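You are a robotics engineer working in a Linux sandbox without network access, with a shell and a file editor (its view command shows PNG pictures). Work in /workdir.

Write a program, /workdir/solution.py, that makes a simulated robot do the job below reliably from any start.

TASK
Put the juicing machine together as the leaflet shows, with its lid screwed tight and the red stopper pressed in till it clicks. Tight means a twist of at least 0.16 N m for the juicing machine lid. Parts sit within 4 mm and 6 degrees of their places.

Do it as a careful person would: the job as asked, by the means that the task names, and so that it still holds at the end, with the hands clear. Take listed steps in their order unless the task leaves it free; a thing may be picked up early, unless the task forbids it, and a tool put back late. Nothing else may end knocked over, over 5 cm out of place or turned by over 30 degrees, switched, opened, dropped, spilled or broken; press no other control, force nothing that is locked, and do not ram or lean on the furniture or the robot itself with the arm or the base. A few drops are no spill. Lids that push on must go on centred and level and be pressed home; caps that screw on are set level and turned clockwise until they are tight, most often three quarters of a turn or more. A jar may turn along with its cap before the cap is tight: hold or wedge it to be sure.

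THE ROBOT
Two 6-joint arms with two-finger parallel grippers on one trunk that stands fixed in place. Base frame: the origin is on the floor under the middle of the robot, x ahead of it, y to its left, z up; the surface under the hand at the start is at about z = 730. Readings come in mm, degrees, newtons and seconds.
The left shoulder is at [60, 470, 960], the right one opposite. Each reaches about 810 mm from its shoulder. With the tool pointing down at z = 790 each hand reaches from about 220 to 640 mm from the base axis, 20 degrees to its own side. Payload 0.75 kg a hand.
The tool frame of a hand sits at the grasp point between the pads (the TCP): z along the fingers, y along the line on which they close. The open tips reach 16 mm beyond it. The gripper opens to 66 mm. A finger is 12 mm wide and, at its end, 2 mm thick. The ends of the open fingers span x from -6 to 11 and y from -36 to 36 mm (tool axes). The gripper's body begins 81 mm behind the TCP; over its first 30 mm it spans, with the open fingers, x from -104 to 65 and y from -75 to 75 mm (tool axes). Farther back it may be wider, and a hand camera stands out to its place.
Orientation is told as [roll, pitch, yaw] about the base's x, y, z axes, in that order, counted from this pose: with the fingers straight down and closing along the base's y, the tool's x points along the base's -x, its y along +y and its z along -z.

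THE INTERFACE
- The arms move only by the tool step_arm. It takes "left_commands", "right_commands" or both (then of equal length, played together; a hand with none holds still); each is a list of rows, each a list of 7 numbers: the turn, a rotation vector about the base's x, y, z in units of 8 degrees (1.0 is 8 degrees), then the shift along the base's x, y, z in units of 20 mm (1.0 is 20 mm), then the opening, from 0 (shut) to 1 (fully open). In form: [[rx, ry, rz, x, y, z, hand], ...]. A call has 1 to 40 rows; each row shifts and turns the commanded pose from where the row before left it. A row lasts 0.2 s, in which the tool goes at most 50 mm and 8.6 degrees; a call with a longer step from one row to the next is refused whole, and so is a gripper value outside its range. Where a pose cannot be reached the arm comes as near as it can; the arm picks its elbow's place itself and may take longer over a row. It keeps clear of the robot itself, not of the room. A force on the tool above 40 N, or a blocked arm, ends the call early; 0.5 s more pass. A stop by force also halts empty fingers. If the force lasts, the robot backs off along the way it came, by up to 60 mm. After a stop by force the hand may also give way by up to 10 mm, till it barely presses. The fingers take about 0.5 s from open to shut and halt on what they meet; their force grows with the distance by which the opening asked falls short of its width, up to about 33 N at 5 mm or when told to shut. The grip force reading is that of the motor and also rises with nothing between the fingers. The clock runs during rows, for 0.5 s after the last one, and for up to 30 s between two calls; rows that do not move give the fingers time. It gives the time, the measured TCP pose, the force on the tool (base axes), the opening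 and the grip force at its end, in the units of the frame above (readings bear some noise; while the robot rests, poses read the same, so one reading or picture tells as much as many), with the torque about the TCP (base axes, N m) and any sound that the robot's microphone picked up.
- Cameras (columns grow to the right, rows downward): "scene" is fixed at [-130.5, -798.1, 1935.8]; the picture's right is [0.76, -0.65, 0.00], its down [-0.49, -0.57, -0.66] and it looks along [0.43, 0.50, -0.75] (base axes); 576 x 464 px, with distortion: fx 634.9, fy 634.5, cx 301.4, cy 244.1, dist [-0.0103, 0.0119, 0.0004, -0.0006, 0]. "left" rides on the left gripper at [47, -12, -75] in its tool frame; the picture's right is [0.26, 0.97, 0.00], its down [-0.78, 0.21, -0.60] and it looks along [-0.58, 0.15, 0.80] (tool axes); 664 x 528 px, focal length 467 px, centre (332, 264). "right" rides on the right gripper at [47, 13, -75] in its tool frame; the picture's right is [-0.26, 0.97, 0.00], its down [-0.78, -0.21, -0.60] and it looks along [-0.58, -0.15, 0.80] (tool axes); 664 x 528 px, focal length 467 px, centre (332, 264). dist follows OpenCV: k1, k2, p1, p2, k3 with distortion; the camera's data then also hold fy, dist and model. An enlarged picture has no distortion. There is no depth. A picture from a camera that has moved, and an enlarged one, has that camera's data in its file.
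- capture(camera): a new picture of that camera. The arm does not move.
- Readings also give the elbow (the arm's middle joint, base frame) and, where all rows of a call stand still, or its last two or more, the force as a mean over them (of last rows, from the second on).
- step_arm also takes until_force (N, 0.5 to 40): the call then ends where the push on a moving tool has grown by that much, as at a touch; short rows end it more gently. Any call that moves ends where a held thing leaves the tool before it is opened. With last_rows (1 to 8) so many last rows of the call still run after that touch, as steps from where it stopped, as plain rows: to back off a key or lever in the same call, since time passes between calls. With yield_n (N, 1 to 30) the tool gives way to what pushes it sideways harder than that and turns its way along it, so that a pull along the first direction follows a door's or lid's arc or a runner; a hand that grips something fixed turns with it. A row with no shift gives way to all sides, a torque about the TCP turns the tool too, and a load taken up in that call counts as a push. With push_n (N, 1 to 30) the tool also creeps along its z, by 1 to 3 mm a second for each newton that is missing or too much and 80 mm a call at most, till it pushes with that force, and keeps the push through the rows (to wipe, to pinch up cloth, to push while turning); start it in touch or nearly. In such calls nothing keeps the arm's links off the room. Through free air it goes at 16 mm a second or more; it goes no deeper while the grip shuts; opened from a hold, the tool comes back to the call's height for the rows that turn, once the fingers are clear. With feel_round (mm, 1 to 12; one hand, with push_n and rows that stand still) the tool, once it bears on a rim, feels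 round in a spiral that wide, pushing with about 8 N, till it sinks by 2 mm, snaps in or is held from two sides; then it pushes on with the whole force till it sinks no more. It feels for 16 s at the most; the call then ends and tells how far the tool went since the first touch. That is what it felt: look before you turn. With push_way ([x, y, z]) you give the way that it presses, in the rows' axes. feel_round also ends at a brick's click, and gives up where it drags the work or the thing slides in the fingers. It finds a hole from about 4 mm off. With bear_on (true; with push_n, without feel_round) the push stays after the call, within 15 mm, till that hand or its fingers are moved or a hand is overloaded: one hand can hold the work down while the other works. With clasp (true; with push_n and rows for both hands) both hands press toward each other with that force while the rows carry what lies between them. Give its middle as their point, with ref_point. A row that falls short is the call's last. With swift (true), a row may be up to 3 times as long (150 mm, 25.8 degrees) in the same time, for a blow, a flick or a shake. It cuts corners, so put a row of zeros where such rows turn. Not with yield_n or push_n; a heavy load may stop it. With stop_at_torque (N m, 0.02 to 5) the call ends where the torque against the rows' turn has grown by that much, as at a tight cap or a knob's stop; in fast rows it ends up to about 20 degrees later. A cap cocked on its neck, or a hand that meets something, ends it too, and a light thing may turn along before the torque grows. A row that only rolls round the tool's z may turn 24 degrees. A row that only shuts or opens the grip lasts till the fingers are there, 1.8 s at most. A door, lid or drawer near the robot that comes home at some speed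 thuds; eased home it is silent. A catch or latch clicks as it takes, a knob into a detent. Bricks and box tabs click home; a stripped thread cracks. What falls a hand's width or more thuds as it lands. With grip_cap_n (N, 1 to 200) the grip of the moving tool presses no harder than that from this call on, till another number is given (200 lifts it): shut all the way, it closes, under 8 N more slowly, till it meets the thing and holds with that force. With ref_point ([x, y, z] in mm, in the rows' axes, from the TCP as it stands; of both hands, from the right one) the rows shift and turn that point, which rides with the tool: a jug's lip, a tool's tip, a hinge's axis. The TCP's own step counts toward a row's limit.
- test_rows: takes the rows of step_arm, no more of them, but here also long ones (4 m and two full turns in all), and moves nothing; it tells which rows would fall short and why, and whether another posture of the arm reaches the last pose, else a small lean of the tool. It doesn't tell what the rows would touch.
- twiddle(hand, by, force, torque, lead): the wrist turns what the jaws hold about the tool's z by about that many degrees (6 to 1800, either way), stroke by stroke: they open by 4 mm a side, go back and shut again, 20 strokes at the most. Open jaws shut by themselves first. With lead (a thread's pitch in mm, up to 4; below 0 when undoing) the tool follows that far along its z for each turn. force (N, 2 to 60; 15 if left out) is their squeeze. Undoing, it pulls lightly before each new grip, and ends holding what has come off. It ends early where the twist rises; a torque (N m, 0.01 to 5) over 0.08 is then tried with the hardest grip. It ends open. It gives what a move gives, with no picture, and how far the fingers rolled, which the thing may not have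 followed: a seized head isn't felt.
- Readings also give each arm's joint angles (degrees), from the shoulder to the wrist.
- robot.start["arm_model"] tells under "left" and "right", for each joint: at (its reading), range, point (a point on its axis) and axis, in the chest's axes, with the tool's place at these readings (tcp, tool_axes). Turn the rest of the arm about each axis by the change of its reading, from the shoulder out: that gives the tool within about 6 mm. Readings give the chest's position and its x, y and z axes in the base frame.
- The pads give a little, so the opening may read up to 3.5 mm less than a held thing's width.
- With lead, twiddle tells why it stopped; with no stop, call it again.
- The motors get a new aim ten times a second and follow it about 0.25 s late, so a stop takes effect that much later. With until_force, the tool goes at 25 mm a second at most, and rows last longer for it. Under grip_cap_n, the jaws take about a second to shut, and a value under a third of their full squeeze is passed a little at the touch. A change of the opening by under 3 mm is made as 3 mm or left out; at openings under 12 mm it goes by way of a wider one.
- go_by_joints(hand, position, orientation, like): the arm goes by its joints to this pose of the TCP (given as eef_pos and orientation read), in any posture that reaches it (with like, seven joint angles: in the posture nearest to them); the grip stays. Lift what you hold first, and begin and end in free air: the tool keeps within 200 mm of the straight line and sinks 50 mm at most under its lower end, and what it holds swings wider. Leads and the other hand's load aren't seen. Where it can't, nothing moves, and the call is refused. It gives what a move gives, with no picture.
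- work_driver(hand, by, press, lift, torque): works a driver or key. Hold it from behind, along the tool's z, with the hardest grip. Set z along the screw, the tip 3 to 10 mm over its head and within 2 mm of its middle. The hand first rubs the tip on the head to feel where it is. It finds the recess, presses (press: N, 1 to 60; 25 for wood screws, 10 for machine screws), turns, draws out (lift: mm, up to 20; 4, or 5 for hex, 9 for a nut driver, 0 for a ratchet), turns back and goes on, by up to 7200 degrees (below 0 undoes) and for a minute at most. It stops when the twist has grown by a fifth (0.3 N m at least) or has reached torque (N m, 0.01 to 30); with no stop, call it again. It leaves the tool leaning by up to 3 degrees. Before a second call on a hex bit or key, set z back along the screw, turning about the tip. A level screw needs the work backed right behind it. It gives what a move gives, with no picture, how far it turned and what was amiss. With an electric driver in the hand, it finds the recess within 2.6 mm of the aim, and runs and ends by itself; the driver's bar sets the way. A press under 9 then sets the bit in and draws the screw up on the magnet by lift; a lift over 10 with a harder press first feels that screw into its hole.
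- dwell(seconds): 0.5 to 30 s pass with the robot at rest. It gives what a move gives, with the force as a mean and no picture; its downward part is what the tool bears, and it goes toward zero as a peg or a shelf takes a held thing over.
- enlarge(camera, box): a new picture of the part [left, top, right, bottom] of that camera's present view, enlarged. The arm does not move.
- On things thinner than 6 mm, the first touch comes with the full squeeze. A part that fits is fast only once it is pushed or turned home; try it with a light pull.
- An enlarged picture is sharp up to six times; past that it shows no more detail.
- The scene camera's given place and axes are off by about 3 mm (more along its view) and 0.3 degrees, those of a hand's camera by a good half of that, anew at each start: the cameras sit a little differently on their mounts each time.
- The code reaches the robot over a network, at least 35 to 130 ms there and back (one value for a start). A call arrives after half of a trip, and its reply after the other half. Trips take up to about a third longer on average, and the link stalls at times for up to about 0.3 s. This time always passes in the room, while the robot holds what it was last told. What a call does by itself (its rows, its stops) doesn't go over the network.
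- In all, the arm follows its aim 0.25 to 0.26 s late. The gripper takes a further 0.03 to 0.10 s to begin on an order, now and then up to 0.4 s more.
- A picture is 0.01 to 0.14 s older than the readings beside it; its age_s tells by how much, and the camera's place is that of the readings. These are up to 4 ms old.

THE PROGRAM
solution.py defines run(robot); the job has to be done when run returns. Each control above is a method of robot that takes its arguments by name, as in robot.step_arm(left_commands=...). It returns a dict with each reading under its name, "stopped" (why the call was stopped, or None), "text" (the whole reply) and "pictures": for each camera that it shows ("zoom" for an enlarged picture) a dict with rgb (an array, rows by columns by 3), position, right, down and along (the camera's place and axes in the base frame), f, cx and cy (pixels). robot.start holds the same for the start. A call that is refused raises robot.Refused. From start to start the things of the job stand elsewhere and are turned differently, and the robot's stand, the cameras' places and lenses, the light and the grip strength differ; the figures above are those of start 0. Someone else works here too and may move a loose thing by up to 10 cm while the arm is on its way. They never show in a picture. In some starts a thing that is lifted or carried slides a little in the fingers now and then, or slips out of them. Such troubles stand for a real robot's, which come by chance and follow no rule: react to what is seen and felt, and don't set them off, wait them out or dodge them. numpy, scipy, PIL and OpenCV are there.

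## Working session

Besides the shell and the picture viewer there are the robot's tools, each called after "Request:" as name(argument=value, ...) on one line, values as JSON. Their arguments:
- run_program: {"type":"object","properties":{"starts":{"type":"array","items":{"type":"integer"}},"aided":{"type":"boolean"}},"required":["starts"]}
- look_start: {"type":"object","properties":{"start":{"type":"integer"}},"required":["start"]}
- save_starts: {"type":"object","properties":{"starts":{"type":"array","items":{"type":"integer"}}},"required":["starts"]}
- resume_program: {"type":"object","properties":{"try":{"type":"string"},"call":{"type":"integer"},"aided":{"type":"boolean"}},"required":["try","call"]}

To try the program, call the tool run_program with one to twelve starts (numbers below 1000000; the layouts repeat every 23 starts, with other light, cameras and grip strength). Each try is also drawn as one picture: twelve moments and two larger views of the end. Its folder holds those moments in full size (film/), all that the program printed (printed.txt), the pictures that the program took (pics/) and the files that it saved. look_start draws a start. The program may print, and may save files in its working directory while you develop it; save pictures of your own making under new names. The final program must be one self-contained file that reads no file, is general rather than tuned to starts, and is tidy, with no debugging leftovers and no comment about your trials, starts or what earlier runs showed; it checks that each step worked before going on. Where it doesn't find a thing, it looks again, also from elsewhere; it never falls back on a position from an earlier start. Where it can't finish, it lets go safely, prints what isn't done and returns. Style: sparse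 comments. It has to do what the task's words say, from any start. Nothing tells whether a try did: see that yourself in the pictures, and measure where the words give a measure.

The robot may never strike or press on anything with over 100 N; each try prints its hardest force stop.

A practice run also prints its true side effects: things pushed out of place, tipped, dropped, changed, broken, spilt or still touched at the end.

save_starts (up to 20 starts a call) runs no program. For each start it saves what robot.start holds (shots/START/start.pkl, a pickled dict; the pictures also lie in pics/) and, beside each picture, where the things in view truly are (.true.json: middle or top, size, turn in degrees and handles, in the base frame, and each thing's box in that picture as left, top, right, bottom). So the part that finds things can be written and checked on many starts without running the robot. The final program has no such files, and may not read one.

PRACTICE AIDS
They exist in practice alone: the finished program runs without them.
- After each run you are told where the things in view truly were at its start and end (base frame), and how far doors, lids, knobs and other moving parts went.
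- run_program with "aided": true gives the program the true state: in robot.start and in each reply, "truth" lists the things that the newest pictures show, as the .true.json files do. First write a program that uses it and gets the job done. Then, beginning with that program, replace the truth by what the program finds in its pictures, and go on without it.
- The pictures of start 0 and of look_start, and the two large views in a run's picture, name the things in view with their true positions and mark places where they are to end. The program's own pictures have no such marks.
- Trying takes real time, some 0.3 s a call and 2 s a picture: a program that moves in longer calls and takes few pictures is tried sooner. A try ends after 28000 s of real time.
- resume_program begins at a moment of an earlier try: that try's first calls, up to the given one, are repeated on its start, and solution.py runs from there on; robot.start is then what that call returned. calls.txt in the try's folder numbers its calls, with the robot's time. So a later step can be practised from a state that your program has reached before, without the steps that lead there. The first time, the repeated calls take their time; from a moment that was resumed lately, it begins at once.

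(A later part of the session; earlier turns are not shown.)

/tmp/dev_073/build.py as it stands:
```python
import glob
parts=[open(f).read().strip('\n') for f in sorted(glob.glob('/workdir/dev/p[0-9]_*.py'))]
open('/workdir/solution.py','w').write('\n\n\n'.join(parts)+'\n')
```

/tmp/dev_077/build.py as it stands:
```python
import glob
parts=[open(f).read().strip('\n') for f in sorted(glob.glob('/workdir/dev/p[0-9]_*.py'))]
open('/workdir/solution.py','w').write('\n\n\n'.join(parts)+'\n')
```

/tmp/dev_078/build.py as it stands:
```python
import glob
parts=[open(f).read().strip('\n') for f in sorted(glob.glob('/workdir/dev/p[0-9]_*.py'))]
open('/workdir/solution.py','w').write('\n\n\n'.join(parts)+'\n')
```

```bash
cd /workdir && sed -n 1,330p dev/p7_job.py
```

```text
# ---------------------------------------------------------------- how each part is held and where it goes

class Grip:
    """The finger tips take a part at this radius and height, across this width, opened to this gap.

    The hand leans outward to suit a sloping wall, and may slant about the line on which it closes.
    The spare slants only serve to set a fallen part right again; one that is upside down is taken lower on its body.
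    """

    def __init__(self, radius, height, width, gap, slants=(0, 12, 24), lean=0.0, force=200, spare=(42, 55)):
        self.radius, self.width, self.gap, self.force = radius, width, gap, force
        self.back = about("y", lean) @ UP
        each = np.array(sorted({sign * slant for slant in slants + spare for sign in (-1, 1)}) * 2)
        flips = np.repeat((0, 180), len(each) // 2)
        axes = about("y", lean) @ np.array([[0, 1, 0], [1, 0, 0], [0, 0, -1]]) @ about("z", flips) @ about("y", each)
        heights = height - 9 * (np.abs(each) > 120)
        self.poses = frame((radius, 0, 0) + heights[:, None] * UP - 11 * axes[:, :, 2], axes)
        self.cost = ((np.abs(each) - slants[0]) / 30) ** 2 + 30 * np.isin(np.abs(each), spare)


class Seat:
    """The place of a part on the one below it, and the heights above that place that matter on the way in.

    The part clears everything at `top`, is lined up at each of the `gates`, may be let go once it
    is down to `engaged`, and is held no lower than `floor`. It may have to be turned by up to
    `swivel` before it fits.
    """

    def __init__(self, below, local, top=0, gates=(), engaged=0, floor=-3, swivel=0):
        self.below, self.local = below, local
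        self.top, self.gates, self.engaged, self.floor, self.swivel = top, gates, engaged, floor, swivel

    @property
    def pose(self):
        return self.below.pose @ self.local if self.below else self.local

    def offset(self, body):
        """How far the part is from here: sideways, in height and in tilt."""
        gap = body.place - self.pose[:3, 3]
        return norm(gap[:2]), gap[2], tilt_of(inverse(self.pose) @ body.pose)


GRIPS = {"base": Grip(67.2, 151, 5, 26, (0, 15, 25, 35, 45)),
         "beaker": Grip(40.6, 82, 3, 24, lean=3.9), "cup": Grip(40.6, 82, 3, 24, lean=3.9),
         "sieve": Grip(40.7, 27, 10.5, 28), "bowl": Grip(62.6, 69, 3, 24, lean=1.5),
         "seal": Grip(0, 16, 38, 49, (0, 8, 16, 26), force=4, spare=(45, 60, 75, 90, 105, 120, 135, 165)),
         "cage": Grip(55.4, 59, 5, 22), "strainer": Grip(52.6, 67, 10.5, 27, lean=28),
         "auger": Grip(0, 68, 21.4, 40, (0, 12, 24, 36), spare=(50, 65, 80)),
         "lid": Grip(0, 64, 54, 66, (0, 12, 24, 36), spare=(50, 65, 80)),
         "hopper": Grip(46, 35, 2.5, 20, (0, 12), lean=42),
         "pusher": Grip(0, 74, 31, 50, (24, 36, 48, 60), spare=(75, 90)),
         "stopper": Grip(0, 24, 21.8, 42, (45, 60, 75, 90, 105, 120), spare=(135, 165))}
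# Second grips for a part that is upside down, and tilts at which it is set down so that it tips onto a better side.
RESCUES = {"sieve": Grip(0, 3, 58, 66, (50,), lean=180, spare=(0, 25)),
           "lid": Grip(68, 5, 4.5, 22, (50,), lean=180, spare=(0, 25)),
           "hopper": Grip(29.5, 6, 3.4, 18, (50,), lean=180, spare=(0, 25))}
TIPPING = {"sieve": (72,), "lid": (25, 50), "hopper": (82,)}
PRESSES = {"seal": Grip(0, 24, 0, 28, (0, 4), spare=()), "stopper": Grip(0, 37, 0, 8, (0, 10, 20), spare=(55,))}
SEATS = {"cup": ("base", polar(RING_RADIUS, PULP_SIDE, PLATE_TOP), 4, [4], 6),
         "beaker": ("base", polar(RING_RADIUS, JUICE_SIDE, PLATE_TOP), 4, [4], 6),
         "sieve": ("beaker", UP * 68.5, 22, [12], 6),
         "bowl": ("base", UP * DECK, 46, [16], 11),
         "seal": ("base", UP * DECK, 85, [41, 16], 18, 11),
         "cage": ("bowl", UP * 5, 80, [80], 36, 28),
         "strainer": ("bowl", UP * 5, 80, [30], 34, 26),
         "auger": ("base", UP * (DECK + 20), 65, [26], 19, -3, 60),
         "lid": ("bowl", UP * 79, 21, [6], 3),
         "hopper": ("lid", UP * 65, 16, [16], 8),
         "pusher": ("hopper", UP * -32, 76, [50], 25),
         "stopper": ("bowl", polar(SPOUT_RADIUS, JUICE_SIDE, 11.7), 12.3, [12.3], 9)}
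SIDES = {"left": ("lid", "bowl", "hopper", "auger", "pusher"),
         "right": ("sieve", "cage", "strainer", "cup", "beaker", "seal", "stopper")}
TURN_STEP = 15
TURNS = spun(np.arange(0, 360, TURN_STEP))
COLLAR = np.r_[-120:121:15, 170, 180, 190]  # clear of the notches for the spouts
PADS = frame((0, 0, 11))
AWKWARD = 24.0
ATTEMPTS = 6
LID_TRAVEL, LID_TURN, LID_TORQUE = 5.0, 270.0, 0.38


def hover(arm, seat):
    """Where a load waits, counted from clear of its seat: the way on from there takes up the shoulder's friction."""
    return 25 * UP + 14 * unit((arm.shoulder - seat.pose[:3, 3]) * (1, 1, 0))


# ---------------------------------------------------------------- looking

class Eyes:
    """Finds the parts and keeps their estimates fresh."""

    def __init__(self, world, mover):
        self.world, self.mover, self.things = world, mover, world.things

    def view(self, arm, target, size, dips, subject=None, busy=()):
        """Looks at a spot from where the least is in the way; the other hand is about to take the busy poses."""
        world, other = self.world, self.world.other(arm)
        options = np.array([(swing, dip, far) for swing in range(-45, 46, 15) for dip in dips for far in (0, 60, 130)])
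        poses = np.array([viewpoint(arm, target, bearing(target - arm.shoulder) + swing, dip, 170 + 2.2 * size + far)
                          for swing, dip, far in options])
        cost = Space(world, arm, gap=FULL_GAP, busy=busy).cost(poses, margin=44) / 2
        cost += (((options - (0, dips[0], 0)) / (45, 25, 90)) ** 2).sum(1)
        screens = [(body.shape, body.pose) for body in world.known() if body is not subject]
        screens += other.solids(busy[0] if busy else None) + [(STAND, frame())]
        points = target + [polar(0.7 * size, angle, z * size) for angle in range(0, 360, 45) for z in (-0.6, 0.6)]
        for i in np.argsort(cost)[:25]:
            eye = carry(poses[i], world.cameras[arm.name].local[:3, 3])
            cost[i] += 8 * np.any([shape.hides(pose, eye, points) for shape, pose in screens], axis=0).mean() - 8
            cost[i] += min(length_of(arm.pose, poses[i]) / 60, 1)
        if not np.isfinite(cost.min()):
            raise Blocked(f"the {arm.name} hand finds no place to look from")
        if arm.opening < 1:
            self.mover.jaws(arm, FULL_GAP)
        if length_of(arm.pose, poses[cost.argmin()]) > 20:
            self.mover.travel(arm, poses[cost.argmin()])
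        return world.look(arm.name)

    def watch(self, arm, body, pose, busy):
        """Sets this hand's camera on the part's coming pose."""
        self.view(arm, carry(pose, body.shape.middle), min(body.shape.size, 75), (28, 15, 42), body, busy)

    def park(self, arm):
        self.mover.travel(arm, viewpoint(arm, np.array([500, 380 * arm.side, 745]), 0, 72, 410))

    def examine(self, body, arms):
        """Looks at a part with these hands' cameras and the fixed one. Returns the best share of it found."""
        found = [self.world.look(arm.name) for arm in arms]
        found.append(self.world.look("scene", body.middle, 2 * body.shape.size + 110))
        return max(each.get(body, 0) for each in found)

    def confirm(self, body, arms):
        """Makes sure that a thing at rest has not been moved."""
        if body not in self.world.seen and self.examine(body, arms) < SEEN / 2:
            body.vague = True
            raise Failure(f"the {body.name} is not where it was")

    def doubt(self, body):
        """Allows for the play that a part has in its seat."""
        self.world.loosen(body, np.r_[0.5, 0.5, 0, 0, 0, DEG if body.parent else 0.2 * DEG])

    def survey(self):
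        world = self.world
        for arm in world.arms.values():
            self.mover.travel(arm, viewpoint(arm, np.array([520, 0, 745]), -45 * arm.side, 42, 520))
        tiles = [View(world, world.shoot("scene", np.array([470, y, 760]), 480), world.cameras["scene"])
                 for y in (330, 0, -330)]
        for name, xs, ys in (("base", (450, 660), (-110, 140)), ("left tray", (450, 600), (220, 490)),
                             ("right tray", (450, 600), (-440, -180))):
            body = self.things[name]
            world.put(body, likeliest(world, body, tiles, xs, ys), np.r_[15, 15, 0.3, 0.002, 0.002, 2 * DEG])
            for tile in tiles:
                world.fit(tile.picture, [body])
            body.vague = False
        for arm in world.arms.values():
            world.look(arm.name)
        for arm in world.arms.values():
            views = (tiles[:2] if arm.name == "left" else tiles[1:]) + self.scan(arm)
            for body in map(self.things.get, SIDES[arm.name]):
                self.assume(body, likeliest(world, body, views, (190, 750), sorted((30 * arm.side, 620 * arm.side))))
            if "cup" in SIDES[arm.name]:
                self.tell_apart(self.things["cup"], self.things["beaker"], views)

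    def tell_apart(self, dark, light, views):
        """Sorts out two parts that have the same outline."""
        shades = [np.median(np.concatenate([view.shades(body) for view in views])) for body in (dark, light)]
        if shades[0] > shades[1]:
            for body, pose in ((dark, light.pose), (light, dark.pose)):
                self.assume(body, pose)

    def scan(self, arm):
        """Views of this hand's half of the table."""
        views = []
        for x, y, heading, dip in ((520, 230, -45, 65), (520, 330, 0, 72), (500, 480, 0, 72), (300, 300, -25, 82)):
            self.mover.travel(arm, viewpoint(arm, np.array([x, y * arm.side, 745]), heading * arm.side, dip, 410))
            self.world.look(arm.name)
            views.append(View(self.world, self.world.picture, self.things[arm.name + " tray"]))
        return views

    def assume(self, body, pose):
        """The body rests on the table at about this pose."""
        self.world.put(body, pose, np.zeros(6))
        self.world.loosen(body, np.r_[4, 4, 0.3, 0.002, 0.002, 3 * DEG], frame(pose[:3, 3]))
        if body.name == "stopper":
            self.world.loosen(body, spread(1, 5))

    def trial(self, body, views, pose, askew):
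        """Fits the thing to the views from this pose. Returns the share of it found in each."""
        self.assume(body, pose)
        if askew:
            self.world.loosen(body, spread(6, 8))
        return [self.world.fit(view.picture, [body]).get(body, 0) for view in views]

    def refind(self, body, views):
        """Searches fresh views round the place where a loose thing was. Returns whether it is found."""
        before, bounds = body.pose, body.middle[:2, None] + (-130, 130)
        tilts = postures(body) if body.fallen else [min(postures(body), key=lambda tilt: abs(tilt - tilt_of(before)))]
        poses = [before] + [likeliest(self.world, body, views, *bounds, tilt) for tilt in tilts]
        poses += [end_for_end(body, pose) for pose in poses[1:] if on_side(pose)]
        for askew in (body.fallen, True):
            best = max(poses, key=lambda pose: sum(self.trial(body, views, pose, askew)) - 0.1 * (tilt_of(pose) > 45))
            if max(self.trial(body, views, best, askew)) > FOUND:
                body.vague = False
                return True
        self.assume(body, before)
        return False

    def plainness(self, arm, body, share):
        """Joins the share of a thing's edges found in this hand's last picture with how well its colour fits."""
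        view = View(self.world, self.world.picture, self.world.cameras[arm.name])
        score, shown = view.evidence(body, body.pose[None], False)
        return (share + 1.1 * score[0] / (shown[0] + 0.1)) / 2

    def spot(self, arm, body, size, dips):
        """Looks for a loose thing from near by, and for neighbours that have shifted. Returns how plainly it shows.

        A part that turns up in a new place is judged from more sides.
        """
        world, before, body.vague = self.world, body.pose, True
        found = self.view(arm, body.middle, size, dips, body)
        views = [View(world, world.picture, world.cameras[arm.name])]
        if body.fallen:
            views.append(View(world, world.shoot("scene", body.middle, 340), world.cameras["scene"]))
        if not self.refind(body, views):
            return 0
        for other, share in found.items():
            loose = other.name in SEATS and other is not body and not other.parent
            if loose and share < SEEN / 2 and norm(other.place - body.place) < 160:
                self.refind(other, views)
        if body.name not in SEATS or not body.fallen and norm(body.place - before[:3, 3]) < 20:
            return 1
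        signs = []
        for dips in ((42, 30, 54), (78, 66, 54)):
            world.loosen(body, spread(1, 2 * body.fallen))
            with suppress(Blocked):
                share = self.view(arm, body.middle, min(size, 60), dips, body).get(body, 0)
                signs.append(self.plainness(arm, body, share))
        return np.mean(signs or 0)

    def spotted(self, body, size, dips):
        """Spots the thing with the nearer hand that can get there."""
        for arm in sorted(self.world.arms.values(), key=lambda arm: (bool(arm.load), norm(arm.shoulder - body.place))):
            with suppress(Blocked):
                return self.spot(arm, body, size, dips)
        return 0

    def inspect(self, body):
        """Finds a loose thing anew, as it may have been moved or toppled. It is sought all over till it is plain."""
        before, size = body.pose, np.clip(body.shape.size, 50, 100)
        finds = [(self.spotted(body, size, (62, 50, 74)), body.pose)]
        patches = grid((260, 621), (-540, 541), 180.0, [TABLE]) + self.world.rng.uniform(-1, 1, 3) * (25, 70, 0)
        patches = sorted(patches, key=lambda point: norm(point - before[:3, 3])) if body.name in SEATS else []
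        for pose in [before] + [frame(point) @ resting(body) for point in patches]:
            if finds[-1][0] >= 0.4:
                break
            self.assume(body, pose)
            body.fallen = body.name in SEATS
            finds.append((self.spotted(body, 110, (74, 62, 50)), body.pose))
        else:
            share, pose = max(finds, key=lambda find: find[0])
            self.assume(body, pose)
            if share < 0.3 or self.spotted(body, size, (62, 50, 74)) < SEEN:
                self.assume(body, before)
                raise Missing(f"cannot find the {body.name}")
        body.vague, body.fallen = False, toppled(body)


# ---------------------------------------------------------------- handling

class Hands:
    """Takes parts, sets them down, presses and turns them."""

    def __init__(self, world, mover, eyes):
        self.world, self.mover, self.eyes, self.base = world, mover, eyes, world.things["base"]

    def way_in(self, body, hold):
        """The way back along which the fingers come to the hold, and how far back they are clear of the part."""
        axes = body.pose[:3, :3]
        back = axes @ about("z", bearing(hold[:3, 3])) @ body.grip.back if body.grip.radius else UP
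        return back, max(((body.shape.corners - hold[:3, 3]) @ axes.T @ back).max(), -5) + 23

    def holds(self, body):
        """The tool poses that grip the part, in its own axes, by turn about its axis and by slant."""
        first = bearing(body.pose[2, :3]) + 90 if body.lying else 0
        return TURNS[:, None] @ spun(first) @ body.grip.poses

    def costs(self, arm, body, grip, *stations):
        return Space(self.world, arm, [body, self.world.other(arm)], grip.gap).cost(*stations)

    def placing(self, arm, body, seat):
        """How awkward it is to set the part on the seat with each hold."""
        poses = seat.pose @ self.holds(body)
        cost = self.costs(arm, body, body.grip, shifted(poses, UP * max(seat.floor, 0)),
                          shifted(poses, UP * seat.top + hover(arm, seat)))
        return np.max([np.roll(cost, -steps, 0) for steps in range(seat.swivel // TURN_STEP + 1)], axis=0)

    def choose(self, arm, body, seat=None):
        """The best hold for taking the part, the tool's pose with it on the seat, and how awkward they are."""
        grip, holds = body.grip, self.holds(body)
        poses = body.pose @ holds
        ways = np.array([[back * (clear + 20) for back, clear in (self.way_in(body, hold) for hold in row)]
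                         for row in holds])
        take = self.costs(arm, body, grip, *(shifted(poses, share * ways) for share in np.linspace(0, 1, 4)))
        take += grip.cost + 0.3 * self.world.rng.random(take.shape)
        if body.lying:
            askew = np.maximum(np.abs(poses[..., 2, 1]) - abs(grip.back[0]), 0)
            take += np.where(askew < 0.55, (askew / 0.07) ** 2, np.inf)
        if seat is None:
            return holds.reshape(-1, 4, 4)[take.argmin()], None, take.min()
        total = take[:, None] + self.placing(arm, body, seat)
        if body.name in KEYED:
            total[~np.eye(len(TURNS), dtype=bool)] = np.inf
        i, j, k = np.unravel_index(total.argmin(), total.shape)
        return holds[i, k], seat.pose @ holds[j, k], total.min()

    def approach(self, arm, body, hold, gap, back, clear):
        """Brings the fingers to the hold from this far back, where they are clear, looking twice on the way."""
        world, mover = self.world, self.mover
        mover.travel(arm, shifted(body.pose @ hold, back * (clear + 35)))
        world.loosen(body, np.r_[1, 1, 0, 0, 0, 0], frame(body.local[:3, 3]))
        if self.eyes.examine(body, [arm]) < SEEN:
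            raise Failure(f"the {body.name} is not where it was")
        mover.jaws(arm, gap)
        mover.reach(arm, shifted(body.pose @ hold, back * clear), 2.0)
        if self.eyes.examine(body, [arm]) < SEEN:
            raise Failure(f"the {body.name} is not where it was")
        mover.reach(arm, body.pose @ hold, 1.2, speed=50)

    def pick(self, arm, body, hold):
        world, mover, grip = self.world, self.mover, body.grip
        self.approach(arm, body, hold, grip.gap, *self.way_in(body, hold))
```

```bash
cd /workdir && python3 dev/build.py && cp solution.py /tmp/solution_084.py && rm -rf /tmp/dev_084 && cp -r dev /tmp/dev_084 && wc -l solution.py && awk 'length>120' solution.py | head; python3 -m pyflakes solution.py 2>&1 | head; grep -nE "open\(|pickle|truth|/workdir|/tmp" solution.py | head; sed -n 330,640p dev/p7_job.py
```

```text
2145 solution.py
python3.13: No module named pyflakes
        self.approach(arm, body, hold, grip.gap, *self.way_in(body, hold))
        mover.jaws(arm, 0, grip_cap_n=grip.force)
        if not max(grip.width - 4.5, 0.3) < arm.gap < grip.width + 4:
            raise Failure(f"the fingers missed the {body.name}")
        world.attach(body, arm)
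        arm.load, start, taken, stood = body, arm.pose, body.local, tilt_of(body.pose) < 5
        mover.check(arm, mover.straight(arm, shifted(start, UP * 30), 50))
        self.check_hold(arm, 1.5, [arm])
        if stood and tilt_of(inverse(taken) @ body.local) > 7.5:
            body.local = taken
            mover.straight(arm, start, 30)
            self.release(arm)
            raise Failure(f"the {body.name} swings in the fingers")

    def holding(self, arm):
        return arm.load is not None and arm.gap > max(arm.load.grip.width - 6, 0.3)

    def find_load(self, arm, slip, arms):
        """Finds out how the part now lies in the fingers, where it may have slid down. Returns whether it is there."""
        world, body, start = self.world, arm.load, arm.load.pose

        def share(drop):
            world.put(body, shifted(start, -UP * drop), np.zeros(6), arm)
            world.loosen(body, spread(3, 6), PADS)
            return self.eyes.examine(body, arms)

        if not self.holding(arm):
            return False
        world.loosen(body, spread(slip, 2 * slip), PADS)
        found = self.eyes.examine(body, arms)
        if found < (PLAIN / np.sqrt(body.shape.contrast) if slip > 1 else SEEN):
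            found = share(max((0, 7, 14), key=lambda drop: share(drop) - 0.01 * drop))
        return found >= SEEN

    def check_hold(self, arm, slip, arms):
        if not self.find_load(arm, slip, arms):
            raise Failure(f"lost hold or sight of the {arm.load.name}")

    def goal(self, arm, seat, planned, height, aside=0):
        """The tool pose, near the planned one, that holds the load this high above the seat."""
        pose, local = shifted(seat.pose, UP * height + aside), arm.load.local
        if arm.load.name not in KEYED:
            axes = pose[:3, :3].T @ planned[:3, :3] @ local[:3, :3]
            pose = pose @ spun(np.arctan2(axes[1, 0] - axes[0, 1], axes[0, 0] + axes[1, 1]) / DEG)
        return pose @ inverse(local)

    def sink(self, arm, seat, planned, floor, aside=0, swivel=0):
        """Lowers the load in short steps, till it bears on something or is down to this height.

        Where it bears too early, it is turned by up to the swivel. Returns the plan, turned likewise.
        """
        aim = height = seat.offset(arm.load)[1]
        turns = [4.0 * np.sign(swivel)] * (abs(swivel) // 4)
        while height > floor + 2 and aim > floor - 4:
            # The joints stick, so without a push from below it takes a longer lag to tell a touch.
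            if height - aim < (4.5 if arm.force[2] > 2.5 else 9):
                aim = min(aim, height) - 3
            elif turns and height > seat.engaged:
                planned = spun(turns.pop()) @ planned
            else:
                break
            reply = self.mover.nudge(arm, self.goal(arm, seat, planned, aim, aside), arm.load.place, touching=True)
            height = seat.offset(arm.load)[1]
            if reply["stopped"]:
                break
        self.mover.relax(arm)
        return planned

    def lower(self, arm, seat, planned):
        """Takes the load through the seat's gates; where it catches, it is raised and tried a little to one side."""
        mover, body = self.mover, arm.load
        cameras = [arm, self.world.other(arm)]
        mover.travel(arm, self.goal(arm, seat, planned, seat.top, hover(arm, seat)))
        self.eyes.doubt(seat.below)
        self.check_hold(arm, 1.5, cameras)
        self.eyes.confirm(self.base, cameras)
        if seat.top > seat.gates[0] + 5:
            mover.reach(arm, self.goal(arm, seat, planned, seat.top + 8), 2.0, body.place, 40)
        tried, first = [], planned
        while len(tried) < 14:
            gate = max([gate for gate in seat.gates if gate < seat.offset(body)[1] + 4] + seat.gates[-1:])
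            aside = polar(0.6 * np.sqrt(tried.count(gate)), 137.5 * len(tried))
            tried.append(gate)
            mover.reach(arm, self.goal(arm, seat, planned, gate + 7, aside), 1.5, body.place, 40)
            self.check_hold(arm, 0.5, cameras)
            mover.reach(arm, self.goal(arm, seat, planned, gate + 4, aside), 0.7, body.place, 40)
            floor = max([lower + 7 for lower in seat.gates if lower < gate] + [seat.floor])
            swivel = seat.swivel if twist_between(first, planned)[5] < 20 * DEG else -seat.swivel
            planned = self.sink(arm, seat, planned, floor, aside, swivel)
            self.check_hold(arm, 1, cameras)
            if seat.offset(body)[1] < seat.engaged and self.centred(arm, seat, planned):
                return
        raise Failure(f"the {body.name} does not go in")

    def centred(self, arm, seat, planned):
        """Whether the load may be let go. One that has to drop the last bit is lined up once more."""
        for _ in range(3):
            if seat.floor < 15 or seat.offset(arm.load)[0] < 1.5:
                break
            self.mover.reach(arm, self.goal(arm, seat, planned, seat.floor + 1), 0.7, arm.load.place, 40)
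            self.check_hold(arm, 0.5, [arm, self.world.other(arm)])
        aside, height, _ = seat.offset(arm.load)
        return aside < (7 if height < 1.5 else 3)

    def release(self, arm):
        """Opens the fingers and draws them off the part."""
        body, mover = arm.load, self.mover
        back = self.way_in(body, inverse(body.local))[0]
        self.world.attach(body, None)
        arm.load = None
        mover.jaws(arm, body.grip.gap, grip_cap_n=200)
        mover.straight(arm, shifted(arm.pose, back * 30), 50)

    def free_spots(self, arm, body):
        """Points on the table that are away from everything and handy for this arm, best first."""
        spots = grid((255, 571), (-480, 481), 15.0).astype(float)
        spots[:, 2] = floor_under(self.world, spots)
        points = np.concatenate([carry(other.pose, other.shape.skin(SKIN_STEP))
                                 for other in self.world.known() if other is not body])
        room = cKDTree(points[points[:, 2] > TRAY + 2, :2]).query(spots[:, :2])[0] - max(body.shape.radius, 30)
        away, reach = (np.linalg.norm(spots[:, :2] - point, axis=1)
                       for point in ((380, 340 * arm.side), arm.shoulder[:2]))
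        excess = [(40 - room) / 8, (285 - spots[:, 0]) / 25, (275 - reach) / 12, away / 100]
        return spots[(np.maximum(excess, 0) ** 2).sum(0).argsort()[:50:5]]

    def landing(self, arm, spots):
        """The pose in which to set the load down. One that cannot be stood up is laid so that it can be next time."""
        body, angles = arm.load, np.arange(-180, 180, 15)[:, None]
        space = Space(self.world, arm, [body])
        for tilt, spot in product(sorted(postures(body) + TIPPING.get(body.name, ())), spots):
            ways = frame(spot, about("z", bearing(arm.shoulder - spot) + angles))
            poses = ways @ resting(body, tilt) @ (TURNS if tilt else TURNS[:1])
            tools = poses @ inverse(body.local)
            cost = space.cost(tools, shifted(tools, UP * 30))
            if tilt:
                cost += ((angles + 60 * arm.side) / 30) ** 2 + (tools[..., 2, 1] / 0.1) ** 2
            if np.isfinite(cost.min()):
                return poses.reshape(-1, 4, 4)[cost.argmin()]
        raise Failure(f"no way to set the {body.name} down")

    def set_aside(self, arm):
        """Sets the load down where it is easy to take again."""
        body = arm.load
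        pose = self.landing(arm, self.free_spots(arm, body))
        self.mover.travel(arm, shifted(pose @ inverse(body.local), UP * 30))
        self.find_load(arm, 1.5, [arm])
        self.mover.reach(arm, shifted(pose @ inverse(body.local), UP * 8), 2.0, speed=40)
        self.let_down(arm)
        self.eyes.assume(body, pose)
        body.fallen = tilt_of(pose) > 1

    def let_down(self, arm):
        """Lowers the load onto whatever is under it, and lets go."""
        body = arm.load
        height = carry(body.pose, body.shape.corners)[:, 2].min() - floor_under(self.world, body.place[None])[0]
        self.sink(arm, Seat(None, shifted(body.pose, -UP * height)), arm.pose, -4)
        self.release(arm)

    def press(self, body, seat):
        """Pushes the part straight down with the finger tips, one of them on its high side, ever harder."""
        world, mover, grip = self.world, self.mover, PRESSES[body.name]
        holds = (TURNS[:, None] @ grip.poses).reshape(-1, 4, 4)
        poses = seat.pose @ holds
        arms = list(world.arms.values())
        cost = np.array([self.costs(arm, body, grip, poses, shifted(poses, UP * 45)) for arm in arms])
        cost += np.tile(10 * grip.cost, len(TURNS)) + grip.gap * np.abs(poses[:, :2, 0] @ body.pose[:2, 2])
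        if not np.isfinite(cost.min()):
            raise Failure(f"no way to press the {body.name}")
        cost += [[length_of(arm.pose, pose) / 200 for pose in poses] for arm in arms]
        i, j = np.unravel_index(cost.argmin(), cost.shape)
        arm, hold = arms[i], holds[j]
        self.eyes.watch(world.other(arm), body, seat.pose, [poses[j], shifted(poses[j], UP * 100)])
        _, height, tilt = seat.offset(body)
        raised = max(height, 0) + 6 + body.shape.radius * np.sin(tilt * DEG)
        if tilt > 8:
            top = (carry(body.pose, UP * body.shape.height) - seat.pose[:3, 3]) * (1, 1, 0)
            hold = shifted(hold, unit(top) * min(norm(top), 4.5) @ seat.pose[:3, :3])
        if length_of(arm.pose, shifted(seat.pose @ hold, UP * (raised + 20))) > 25:
            mover.travel(arm, shifted(seat.pose @ hold, UP * (raised + 20)))
        self.eyes.examine(body, [arm, world.other(arm)])
        mover.jaws(arm, grip.gap)
        mover.reach(arm, shifted(seat.pose @ hold, UP * raised), 1.0, speed=40)
        for push in np.arange(3, 30, 1.5):
            home = seat.pose @ hold
            reply = mover.strain(arm, shifted(home, UP * (arm.place[2] - home[2, 3] - 1)), -push * UP, 2)
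            sunk = body.name == "seal" and arm.place[2] - home[2, 3] < 3
            if reply["stopped"] or world.clicked() or arm.force[2] > (22 if sunk else 32) or sunk and push >= 15:
                break
        mover.relax(arm)
        mover.straight(arm, shifted(arm.pose, UP * 35), 50)

    def roll_to(self, arm, angle):
        """Turns the open hand on the spot, to this angle of its last joint."""
        left = angle - arm.joints(arm.read)[5]
        count = int(abs(left) / 8) + 1
        self.mover.roll(arm, left / count, count)

    def wind(self, arm):
        """One clockwise stroke, in small steps once the twist rises. Returns whether it got tight."""
        lead = LID_TRAVEL / LID_TURN
        for _ in range(12):
            count = min(int((160 - arm.joints(arm.read)[5]) / 6), 40)
            if count < 2:
                break
            if self.mover.roll(arm, 6, count, lead, stop_at_torque=0.25)["stopped"]:
                for _ in range(10):
                    if self.mover.roll(arm, 2, 1, lead)[arm.name + "_ft_torque"][2] >= LID_TORQUE:
                        return True
                    if arm.joints(arm.read)[5] > 160:
                        break
        return False

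    def screw(self, lid):
        """Turns the lid by its chute till it is tight, coming in from the side. Returns how far it went."""
        world, mover, turned = self.world, self.mover, 0.0
        arm = min(world.arms.values(), key=lambda arm: norm(arm.shoulder - lid.place))
        back = unit((arm.shoulder - lid.place) * (1, 1, 0))
        upright = frame(carry(lid.pose, (0, 0, 45)), about("z", bearing(-back)) @ DOWN_POSE)
        hold, entry = inverse(lid.pose) @ upright, arm.joints(upright)[5] - arm.offsets[5]
        self.eyes.watch(world.other(arm), lid, lid.pose, [upright @ spun(angle) for angle in (0, 90, 180, 270)])
        self.approach(arm, lid, hold, FULL_GAP, back, 52)
        try:
            for force in (24, 24, 200, 200):
                self.roll_to(arm, -150)
                mover.reach(arm, frame(carry(lid.pose, hold[:3, 3]), about("z", bearing(-arm.pose[:3, 0])) @ DOWN_POSE))
                mover.jaws(arm, 0, grip_cap_n=force)
                mover.strain(arm, arm.pose, -3 * UP)
                start = arm.joints(arm.read)[5]
                tight = self.wind(arm)
                turned += arm.joints(arm.read)[5] - start
                mover.relax(arm)
                mover.jaws(arm, FULL_GAP, grip_cap_n=200)
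                if tight:
                    return turned
            raise Failure("the lid does not get tight")
        finally:
            self.roll_to(arm, entry)
            mover.straight(arm, shifted(arm.pose, back * 70), 50)


# ---------------------------------------------------------------- the job

class Job:
    def __init__(self, robot):
        self.world = World(robot)
        self.mover = Mover(self.world)
        self.eyes = Eyes(self.world, self.mover)
        self.hands = Hands(self.world, self.mover, self.eyes)
        self.things, self.arms, self.base = self.world.things, self.world.arms, self.world.things["base"]
        self.seats = {name: Seat(self.things[below], frame(point), *heights)
                      for name, (below, point, *heights) in SEATS.items()}
        self.trays = [self.things[name + " tray"] for name in self.arms]
        self.owner = {name: arm for arm in self.arms.values() for name in SIDES[arm.name]}
        self.todo = list(SEATS)

    @property
    def heading(self):
        return bearing(self.base.pose[:3, 0])

    def gaps(self, steps, bodies):
        """How near the base's plate comes to these bodies after each of the steps."""
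        tree = cKDTree(np.concatenate([carry(body.pose, body.shape.skin(SKIN_STEP))[:, :2] for body in bodies]))
        sides = [np.linspace(a, b, int(norm(b - a) / 8) + 2) for a, b in self.base.shape.lines if a[2] < 5]
        rim = carry(self.base.pose, np.concatenate(sides))[:, :2] + steps[..., None, :2]
        return tree.query(rim, distance_upper_bound=30)[0].min(-1)

    def best_pull(self, arm):
        """The shift of the base after which this arm can point straight down at it, and how awkward that is."""
        lengths = np.arange(0, 300, 5)
        steps = lengths[:, None] * np.array([polar(1, angle) for angle in range(0, 360, 3)])[:, None]
        gaps = np.minimum.accumulate(self.gaps(steps, self.trays)[:, 1:], axis=1)
        steps = steps[:, :-1]
        places = self.base.place + steps
        near, far = (np.linalg.norm((places - each.shoulder)[..., :2], axis=2) for each in (arm, self.world.other(arm)))
        excess = [(16 - gaps) / 2, (near - 525) / 6, (far - 595) / 12, (375 - places[..., 0]) / 8]
        cost = (np.maximum(excess, 0) ** 2).sum(0) + (steps[..., 1] / 50) ** 2 + lengths[:-1] / 500
        return steps.reshape(-1, 3)[cost.argmin()], cost.min()

    def place_base(self):
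        """Has the base stand square where one of the arms can point straight down at it."""
        for _ in range(4):
            pulls = {arm: self.best_pull(arm) for arm in self.arms.values()}
            arm = min(pulls, key=lambda arm: pulls[arm][1] + 5 * (norm(pulls[arm][0]) > 25))
            if norm(pulls[arm][0]) <= 25 and abs(self.heading) < 15:
                break
            self.make_room(pulls[arm][0])
            self.pull_base(arm)

    def make_room(self, step):
        """Moves loose parts out of the base's way."""
        for body in (self.things[name] for name in self.todo):
            if not body.parent and self.gaps(np.linspace(0, 1.1, 30)[:, None] * step, [body]).min() < 16:
                self.eyes.inspect(body)
                self.move(body)

    def way_to_move(self, arm, body):
        """How awkward it is for this arm to move the part, and the hold; best is one that stands it up."""
        if toppled(body):
            hold, _, cost = self.hands.choose(arm, body, Seat(None, frame(self.hands.free_spots(arm, body)[0])))
            if np.isfinite(cost):
                return cost, hold
        hold, _, cost = self.hands.choose(arm, body)
        return cost + 100 * toppled(body), hold

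    def move(self, body):
        """Moves a loose part to a better place on the table. One that is too far for its arm goes to the other."""
        for body.grip in [grips[body.name] for grips in (GRIPS, RESCUES) if body.name in grips]:
            ways = {arm: self.way_to_move(arm, body) for arm in self.arms.values()}
            arm = min(ways, key=lambda arm: ways[arm][0] + AWKWARD * (arm is not self.owner[body.name]))
            cost, hold = ways[arm]
            if np.isfinite(cost):
```

```bash
cd /workdir && sed -n 640,910p dev/p7_job.py
```

```text
            if np.isfinite(cost):
                break
        else:
            raise Failure(f"no way to hold the {body.name}")
        self.owner[body.name] = arm
        self.eyes.park(self.world.other(arm))
        self.hands.pick(arm, body, hold)
        self.hands.set_aside(arm)

    def take_collar(self, arm):
        """Grips the base where a pull leaves it square, with the other hand watching. Returns the hold."""
        base, grip, other = self.base, GRIPS["base"], self.world.other(arm)
        holds, step = spun(COLLAR)[:, None] @ grip.poses, self.best_pull(arm)[0]
        space = Space(self.world, arm, [base, other], grip.gap)
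        ends = [pose @ holds for pose in (base.pose, shifted(base.pose, step))]
        cost = 2 * grip.cost + sum(space.cost(poses, shifted(poses, UP * 40)) for poses in ends)
        # Unless it is held on the side to which it goes, the base swings round.
        swing = norm(step) * wrapped(bearing(step) - self.heading - COLLAR) / 200
        cost += ((self.heading + swing[:, None]) / 7.5) ** 2
        if not np.isfinite(cost.min()):
            raise Failure("no way to hold the base")
        best = np.unravel_index(cost.argmin(), cost.shape)
        self.eyes.view(other, np.array([(base.place[0] + 330) / 2, base.place[1], TABLE + 100]), 90, (32, 45), base,
                       [poses[best] for poses in ends])
        self.eyes.confirm(base, [other])
        self.hands.approach(arm, base, holds[best], grip.gap, UP, 26)
        self.mover.jaws(arm, 0)
        return holds[best]

    def pull_base(self, arm):
        """Draws the base nearer by its collar, till it is there, swings round or slips out of the fingers."""
        world, mover, base, other = self.world, self.mover, self.base, self.world.other(arm)
        hold = self.take_collar(arm)
        height, askew, drag, stalls = arm.place[2], max(abs(self.heading) + 4, 12), 10.0, 0
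        for _ in range(30):
            step = self.best_pull(arm)[0]
            arrived = norm(step) < (16 if stalls else 6) and abs(self.heading) < 12
            if arrived or abs(self.heading) > askew or arm.gap < 2:
                break
            step = unit(step) * min(norm(step), 22)
            # The waist is weak, so a base that sticks is rocked along the arm's own line.
            step = step + (stalls > 0) * (-1) ** stalls * 14 * unit((arm.shoulder - arm.place) * (1, 1, 0))
            steer, before = about("z", np.clip(-self.heading, -4, 4)), arm.place
            point = base.place + step + steer @ (before - base.place)
            aim = frame(np.r_[point[:2], height], steer @ (base.pose @ hold)[:3, :3])
            mover.strain(arm, aim, drag * unit(step) + 8 * UP)
            moved = (arm.place - before) * (1, 1, 0)
            stalls = stalls + 1 if moved @ step < 0.25 * norm(step) ** 2 else 0
            drag = np.clip(norm(arm.force[:2]), 8, 25)
            base.local = shifted(base.pose, moved)
            world.loosen(base, np.r_[3, 3, 0, 0, 0, 2 * DEG])
            world.look("scene", base.place + UP * 60, 400)
            world.look(other.name)
        mover.relax(arm)
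        mover.jaws(arm, GRIPS["base"].gap)
        mover.straight(arm, shifted(arm.pose, UP * 50))
        world.loosen(base, np.r_[2, 2, 0, 0, 0, 1 * DEG])
        world.seen.discard(base)
        self.eyes.confirm(base, [other])

    def seat_for(self, arm, body):
        """A far hand has to slant, which leaves it no room deep in the bowl; it lets the seal slide down the shaft."""
        seat = self.seats[body.name]
        if body.name == "seal" and norm((self.base.place - arm.shoulder)[:2]) > 550:
            return Seat(seat.below, seat.local, seat.top, seat.gates[:1], engaged=37, floor=32)
        return seat

    def find(self, body):
        """Finds a loose part. One that is nowhere on the table may have fallen into its place."""
        try:
            self.eyes.inspect(body)
        except Missing:
            self.look_into(body)

    def look_into(self, body):
        seat = self.seats[body.name]
        for arm in self.arms.values():
            self.eyes.view(arm, carry(seat.pose, body.shape.middle), 70, (50, 38, 62))
        body.local = shifted(seat.pose, UP * (seat.gates[0] + 1))
        self.follow(body)

    def bring(self, body):
        """Takes the part from where it is to its seat."""
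        hands = self.hands
        for moves in range(3):
            arm, body.grip = self.owner[body.name], GRIPS[body.name]
            seat = self.seat_for(arm, body)
            if body.parent is None or body.vague:
                self.find(body)
            if self.seated(body) or self.ready_to_press(body):
                return
            hold, planned, cost = hands.choose(arm, body, seat)
            if cost < AWKWARD * (1 + 3 * moves):
                break
            self.move(body)
        else:
            raise Failure(f"no way to bring the {body.name} to its place")
        busy = [shifted(planned, UP * height) for height in (seat.gates[-1], seat.floor)]
        busy += [shifted(planned, UP * seat.top + hover(arm, seat))]
        busy += [shifted(body.pose @ hold, UP * height) for height in (0, 70)]
        self.eyes.watch(self.world.other(arm), body, shifted(seat.pose, UP * seat.gates[-1]), busy)
        self.eyes.confirm(self.base, [self.world.other(arm)])
        hands.pick(arm, body, hold)
        hands.lower(arm, seat, planned)
        hands.release(arm)

    def locate(self, body, drop):
        """Finds the part on the machine: most likely it has sunk by this much, or else it is caught on the way."""
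        seat, start = self.seats[body.name], body.pose
        height = seat.offset(body)[1]
        arms = sorted(self.arms.values(), key=lambda arm: norm(arm.place - body.middle))
        likely = shifted(levelled(start) if height - drop < 3 else start, -UP * drop)
        guesses = [(likely, spread(1.5, 2)), (start, spread(3, 4))]
        guesses += [(shifted(start, UP * (gate - height)), spread(3, 4)) for gate in seat.gates if gate < height]
        self.eyes.doubt(seat.below)

        def share(guess):
            self.world.put(body, *guess, self.base)
            return self.eyes.examine(body, arms)

        if share(guesses[0]) < PLAIN and share(max(guesses, key=share)) * body.shape.contrast < 0.3:
            self.fell(body, start[:3, 3])
            raise Failure(f"cannot see the {body.name} on the machine")

    def follow(self, body):
        """Finds a part that has been let go over its seat; one that needs pressing stops short."""
        seat = self.seats[body.name]
        height = seat.offset(body)[1]
        self.locate(body, max(height - seat.gates[-1], 0) if body.name in PRESSES else height)

    def fell(self, body, point):
        """The part is likely on the table below this point, any way up."""
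        self.eyes.assume(body, frame((*point[:2], floor_under(self.world, point[None])[0])) @ resting(body))
        body.fallen = True

    def seated(self, body):
        aside, height, tilt = self.seats[body.name].offset(body)
        return aside < 3.5 and -LID_TRAVEL - 3 < height < 2.5 and tilt < max(4, 120 / body.shape.size)

    def ready_to_press(self, body):
        seat = self.seats[body.name]
        aside, height, tilt = seat.offset(body)
        return body.name in PRESSES and aside < 4.5 and -3 < height < seat.gates[0] - 3 and tilt < 30

    def press_home(self, body):
        """The stopper has to click. The seal is silent: it is pressed till it sinks no more."""
        seat = self.seats[body.name]
        for _ in range(4):
            aside, height, _ = seat.offset(body)
            if self.world.clicked() or aside > 4.5:
                break
            self.hands.press(body, seat)
            self.locate(body, height)
            if height - seat.offset(body)[1] < 3:
                break
        if body.name == "stopper" and not self.world.clicked():
            raise Failure("the stopper does not click")

    def tighten(self, lid):
        turned = self.hands.screw(lid)
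        self.world.loosen(self.things["bowl"], np.r_[1, 1, 0, 0, 0, 3 * DEG])
        self.locate(lid, min(turned / LID_TURN, 1) * LID_TRAVEL)
        if self.seats["lid"].offset(lid)[1] > 2 - LID_TRAVEL:
            raise Failure("the lid is not screwed down")

    def install(self, body):
        """Does whatever is still missing for the part to sit in its place."""
        name, seat = body.name, self.seats[body.name]
        if "bowl" in self.todo:
            self.place_base()
        if not (body.parent and (self.seated(body) or self.ready_to_press(body))):
            self.world.heard = ""
            self.bring(body)
            self.follow(body)
        if name in PRESSES:
            self.press_home(body)
        if not (self.seated(body) or name == "stopper" and seat.offset(body)[1] < 4):
            raise Failure(f"the {name} is not seated")
        if name == "lid":
            self.tighten(body)

    def review(self):
        """Looks again at the parts that stand loosely on the machine; one that is gone is due again."""
        for name in ("pusher", "hopper", "sieve", "beaker", "cup"):
            body, arm = self.things[name], self.arms["left" if name == "cup" else "right"]
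            if name not in self.todo and body not in self.world.seen:
                self.eyes.view(arm, body.middle, 70, (42, 28, 55), body)
                if body not in self.world.seen and self.eyes.examine(body, [arm]) < SEEN / 2:
                    self.world.attach(body, None)
                    self.todo.insert(0, name)

    def recover(self):
        """Frees the hands after a step that went wrong, and finds the base again if it has been moved."""
        for arm in self.arms.values():
            if arm.opening == 0:
                self.mover.relax(arm)
            if arm.load and not self.hands.holding(arm):
                self.dropped(arm)
            elif arm.opening == 0 and not arm.load:
                self.mover.jaws(arm, min(arm.gap + 20, FULL_GAP), grip_cap_n=200)
                self.mover.straight(arm, shifted(arm.pose, UP * 40), 50)
        moved = self.base.vague
        if moved:
            self.eyes.inspect(self.base)
        for arm in self.arms.values():
            if arm.load:
                self.hands.set_aside(arm)
        if moved:
            self.review()

    def dropped(self, arm):
        """The load is out of the fingers: it is either on the machine or on the table below the hand."""
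        body = arm.load
        self.hands.release(arm)
        if self.seats[body.name].offset(body)[0] < 20:
            self.follow(body)
        else:
            self.fell(body, body.place)

    def attempt(self, step, *arguments):
        try:
            step(*arguments)
            return True
        except (Failure, self.world.robot.Refused, ValueError, cv2.error) as failure:
            print(f"setback: {failure}")
            return False

    def persist(self, step):
        if not any(self.attempt(self.recover) and self.attempt(step) for _ in range(ATTEMPTS)):
            raise Failure(f"gave up after {ATTEMPTS} attempts")

    def next_part(self):
        self.install(self.things[self.todo[0]])
        self.todo.pop(0)

    def stand_back(self):
        for arm in self.arms.values():
            self.eyes.view(arm, self.base.place + UP * 190, 110, (35, 25, 45), self.base)

    def assemble(self):
        self.persist(self.eyes.survey)
        for _ in range(3):
            while self.todo:
                self.persist(self.next_part)
            self.persist(self.stand_back)
            self.persist(self.review)
            if not self.todo:
                return
        raise Failure("the parts do not stay in their places")

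    def withdraw(self):
        """Leaves unfinished work with the hands empty and out of the way."""
        self.attempt(self.recover)
        for arm in self.arms.values():
            if arm.load:
                self.attempt(self.hands.let_down, arm)
            self.attempt(self.eyes.park, arm)


def run(robot):
    job = Job(robot)
    try:
        job.assemble()
    except Failure as failure:
        print(failure)
        job.withdraw()
    print("not done: " + ", ".join(job.todo) if job.todo else "the juicing machine is put together")
```

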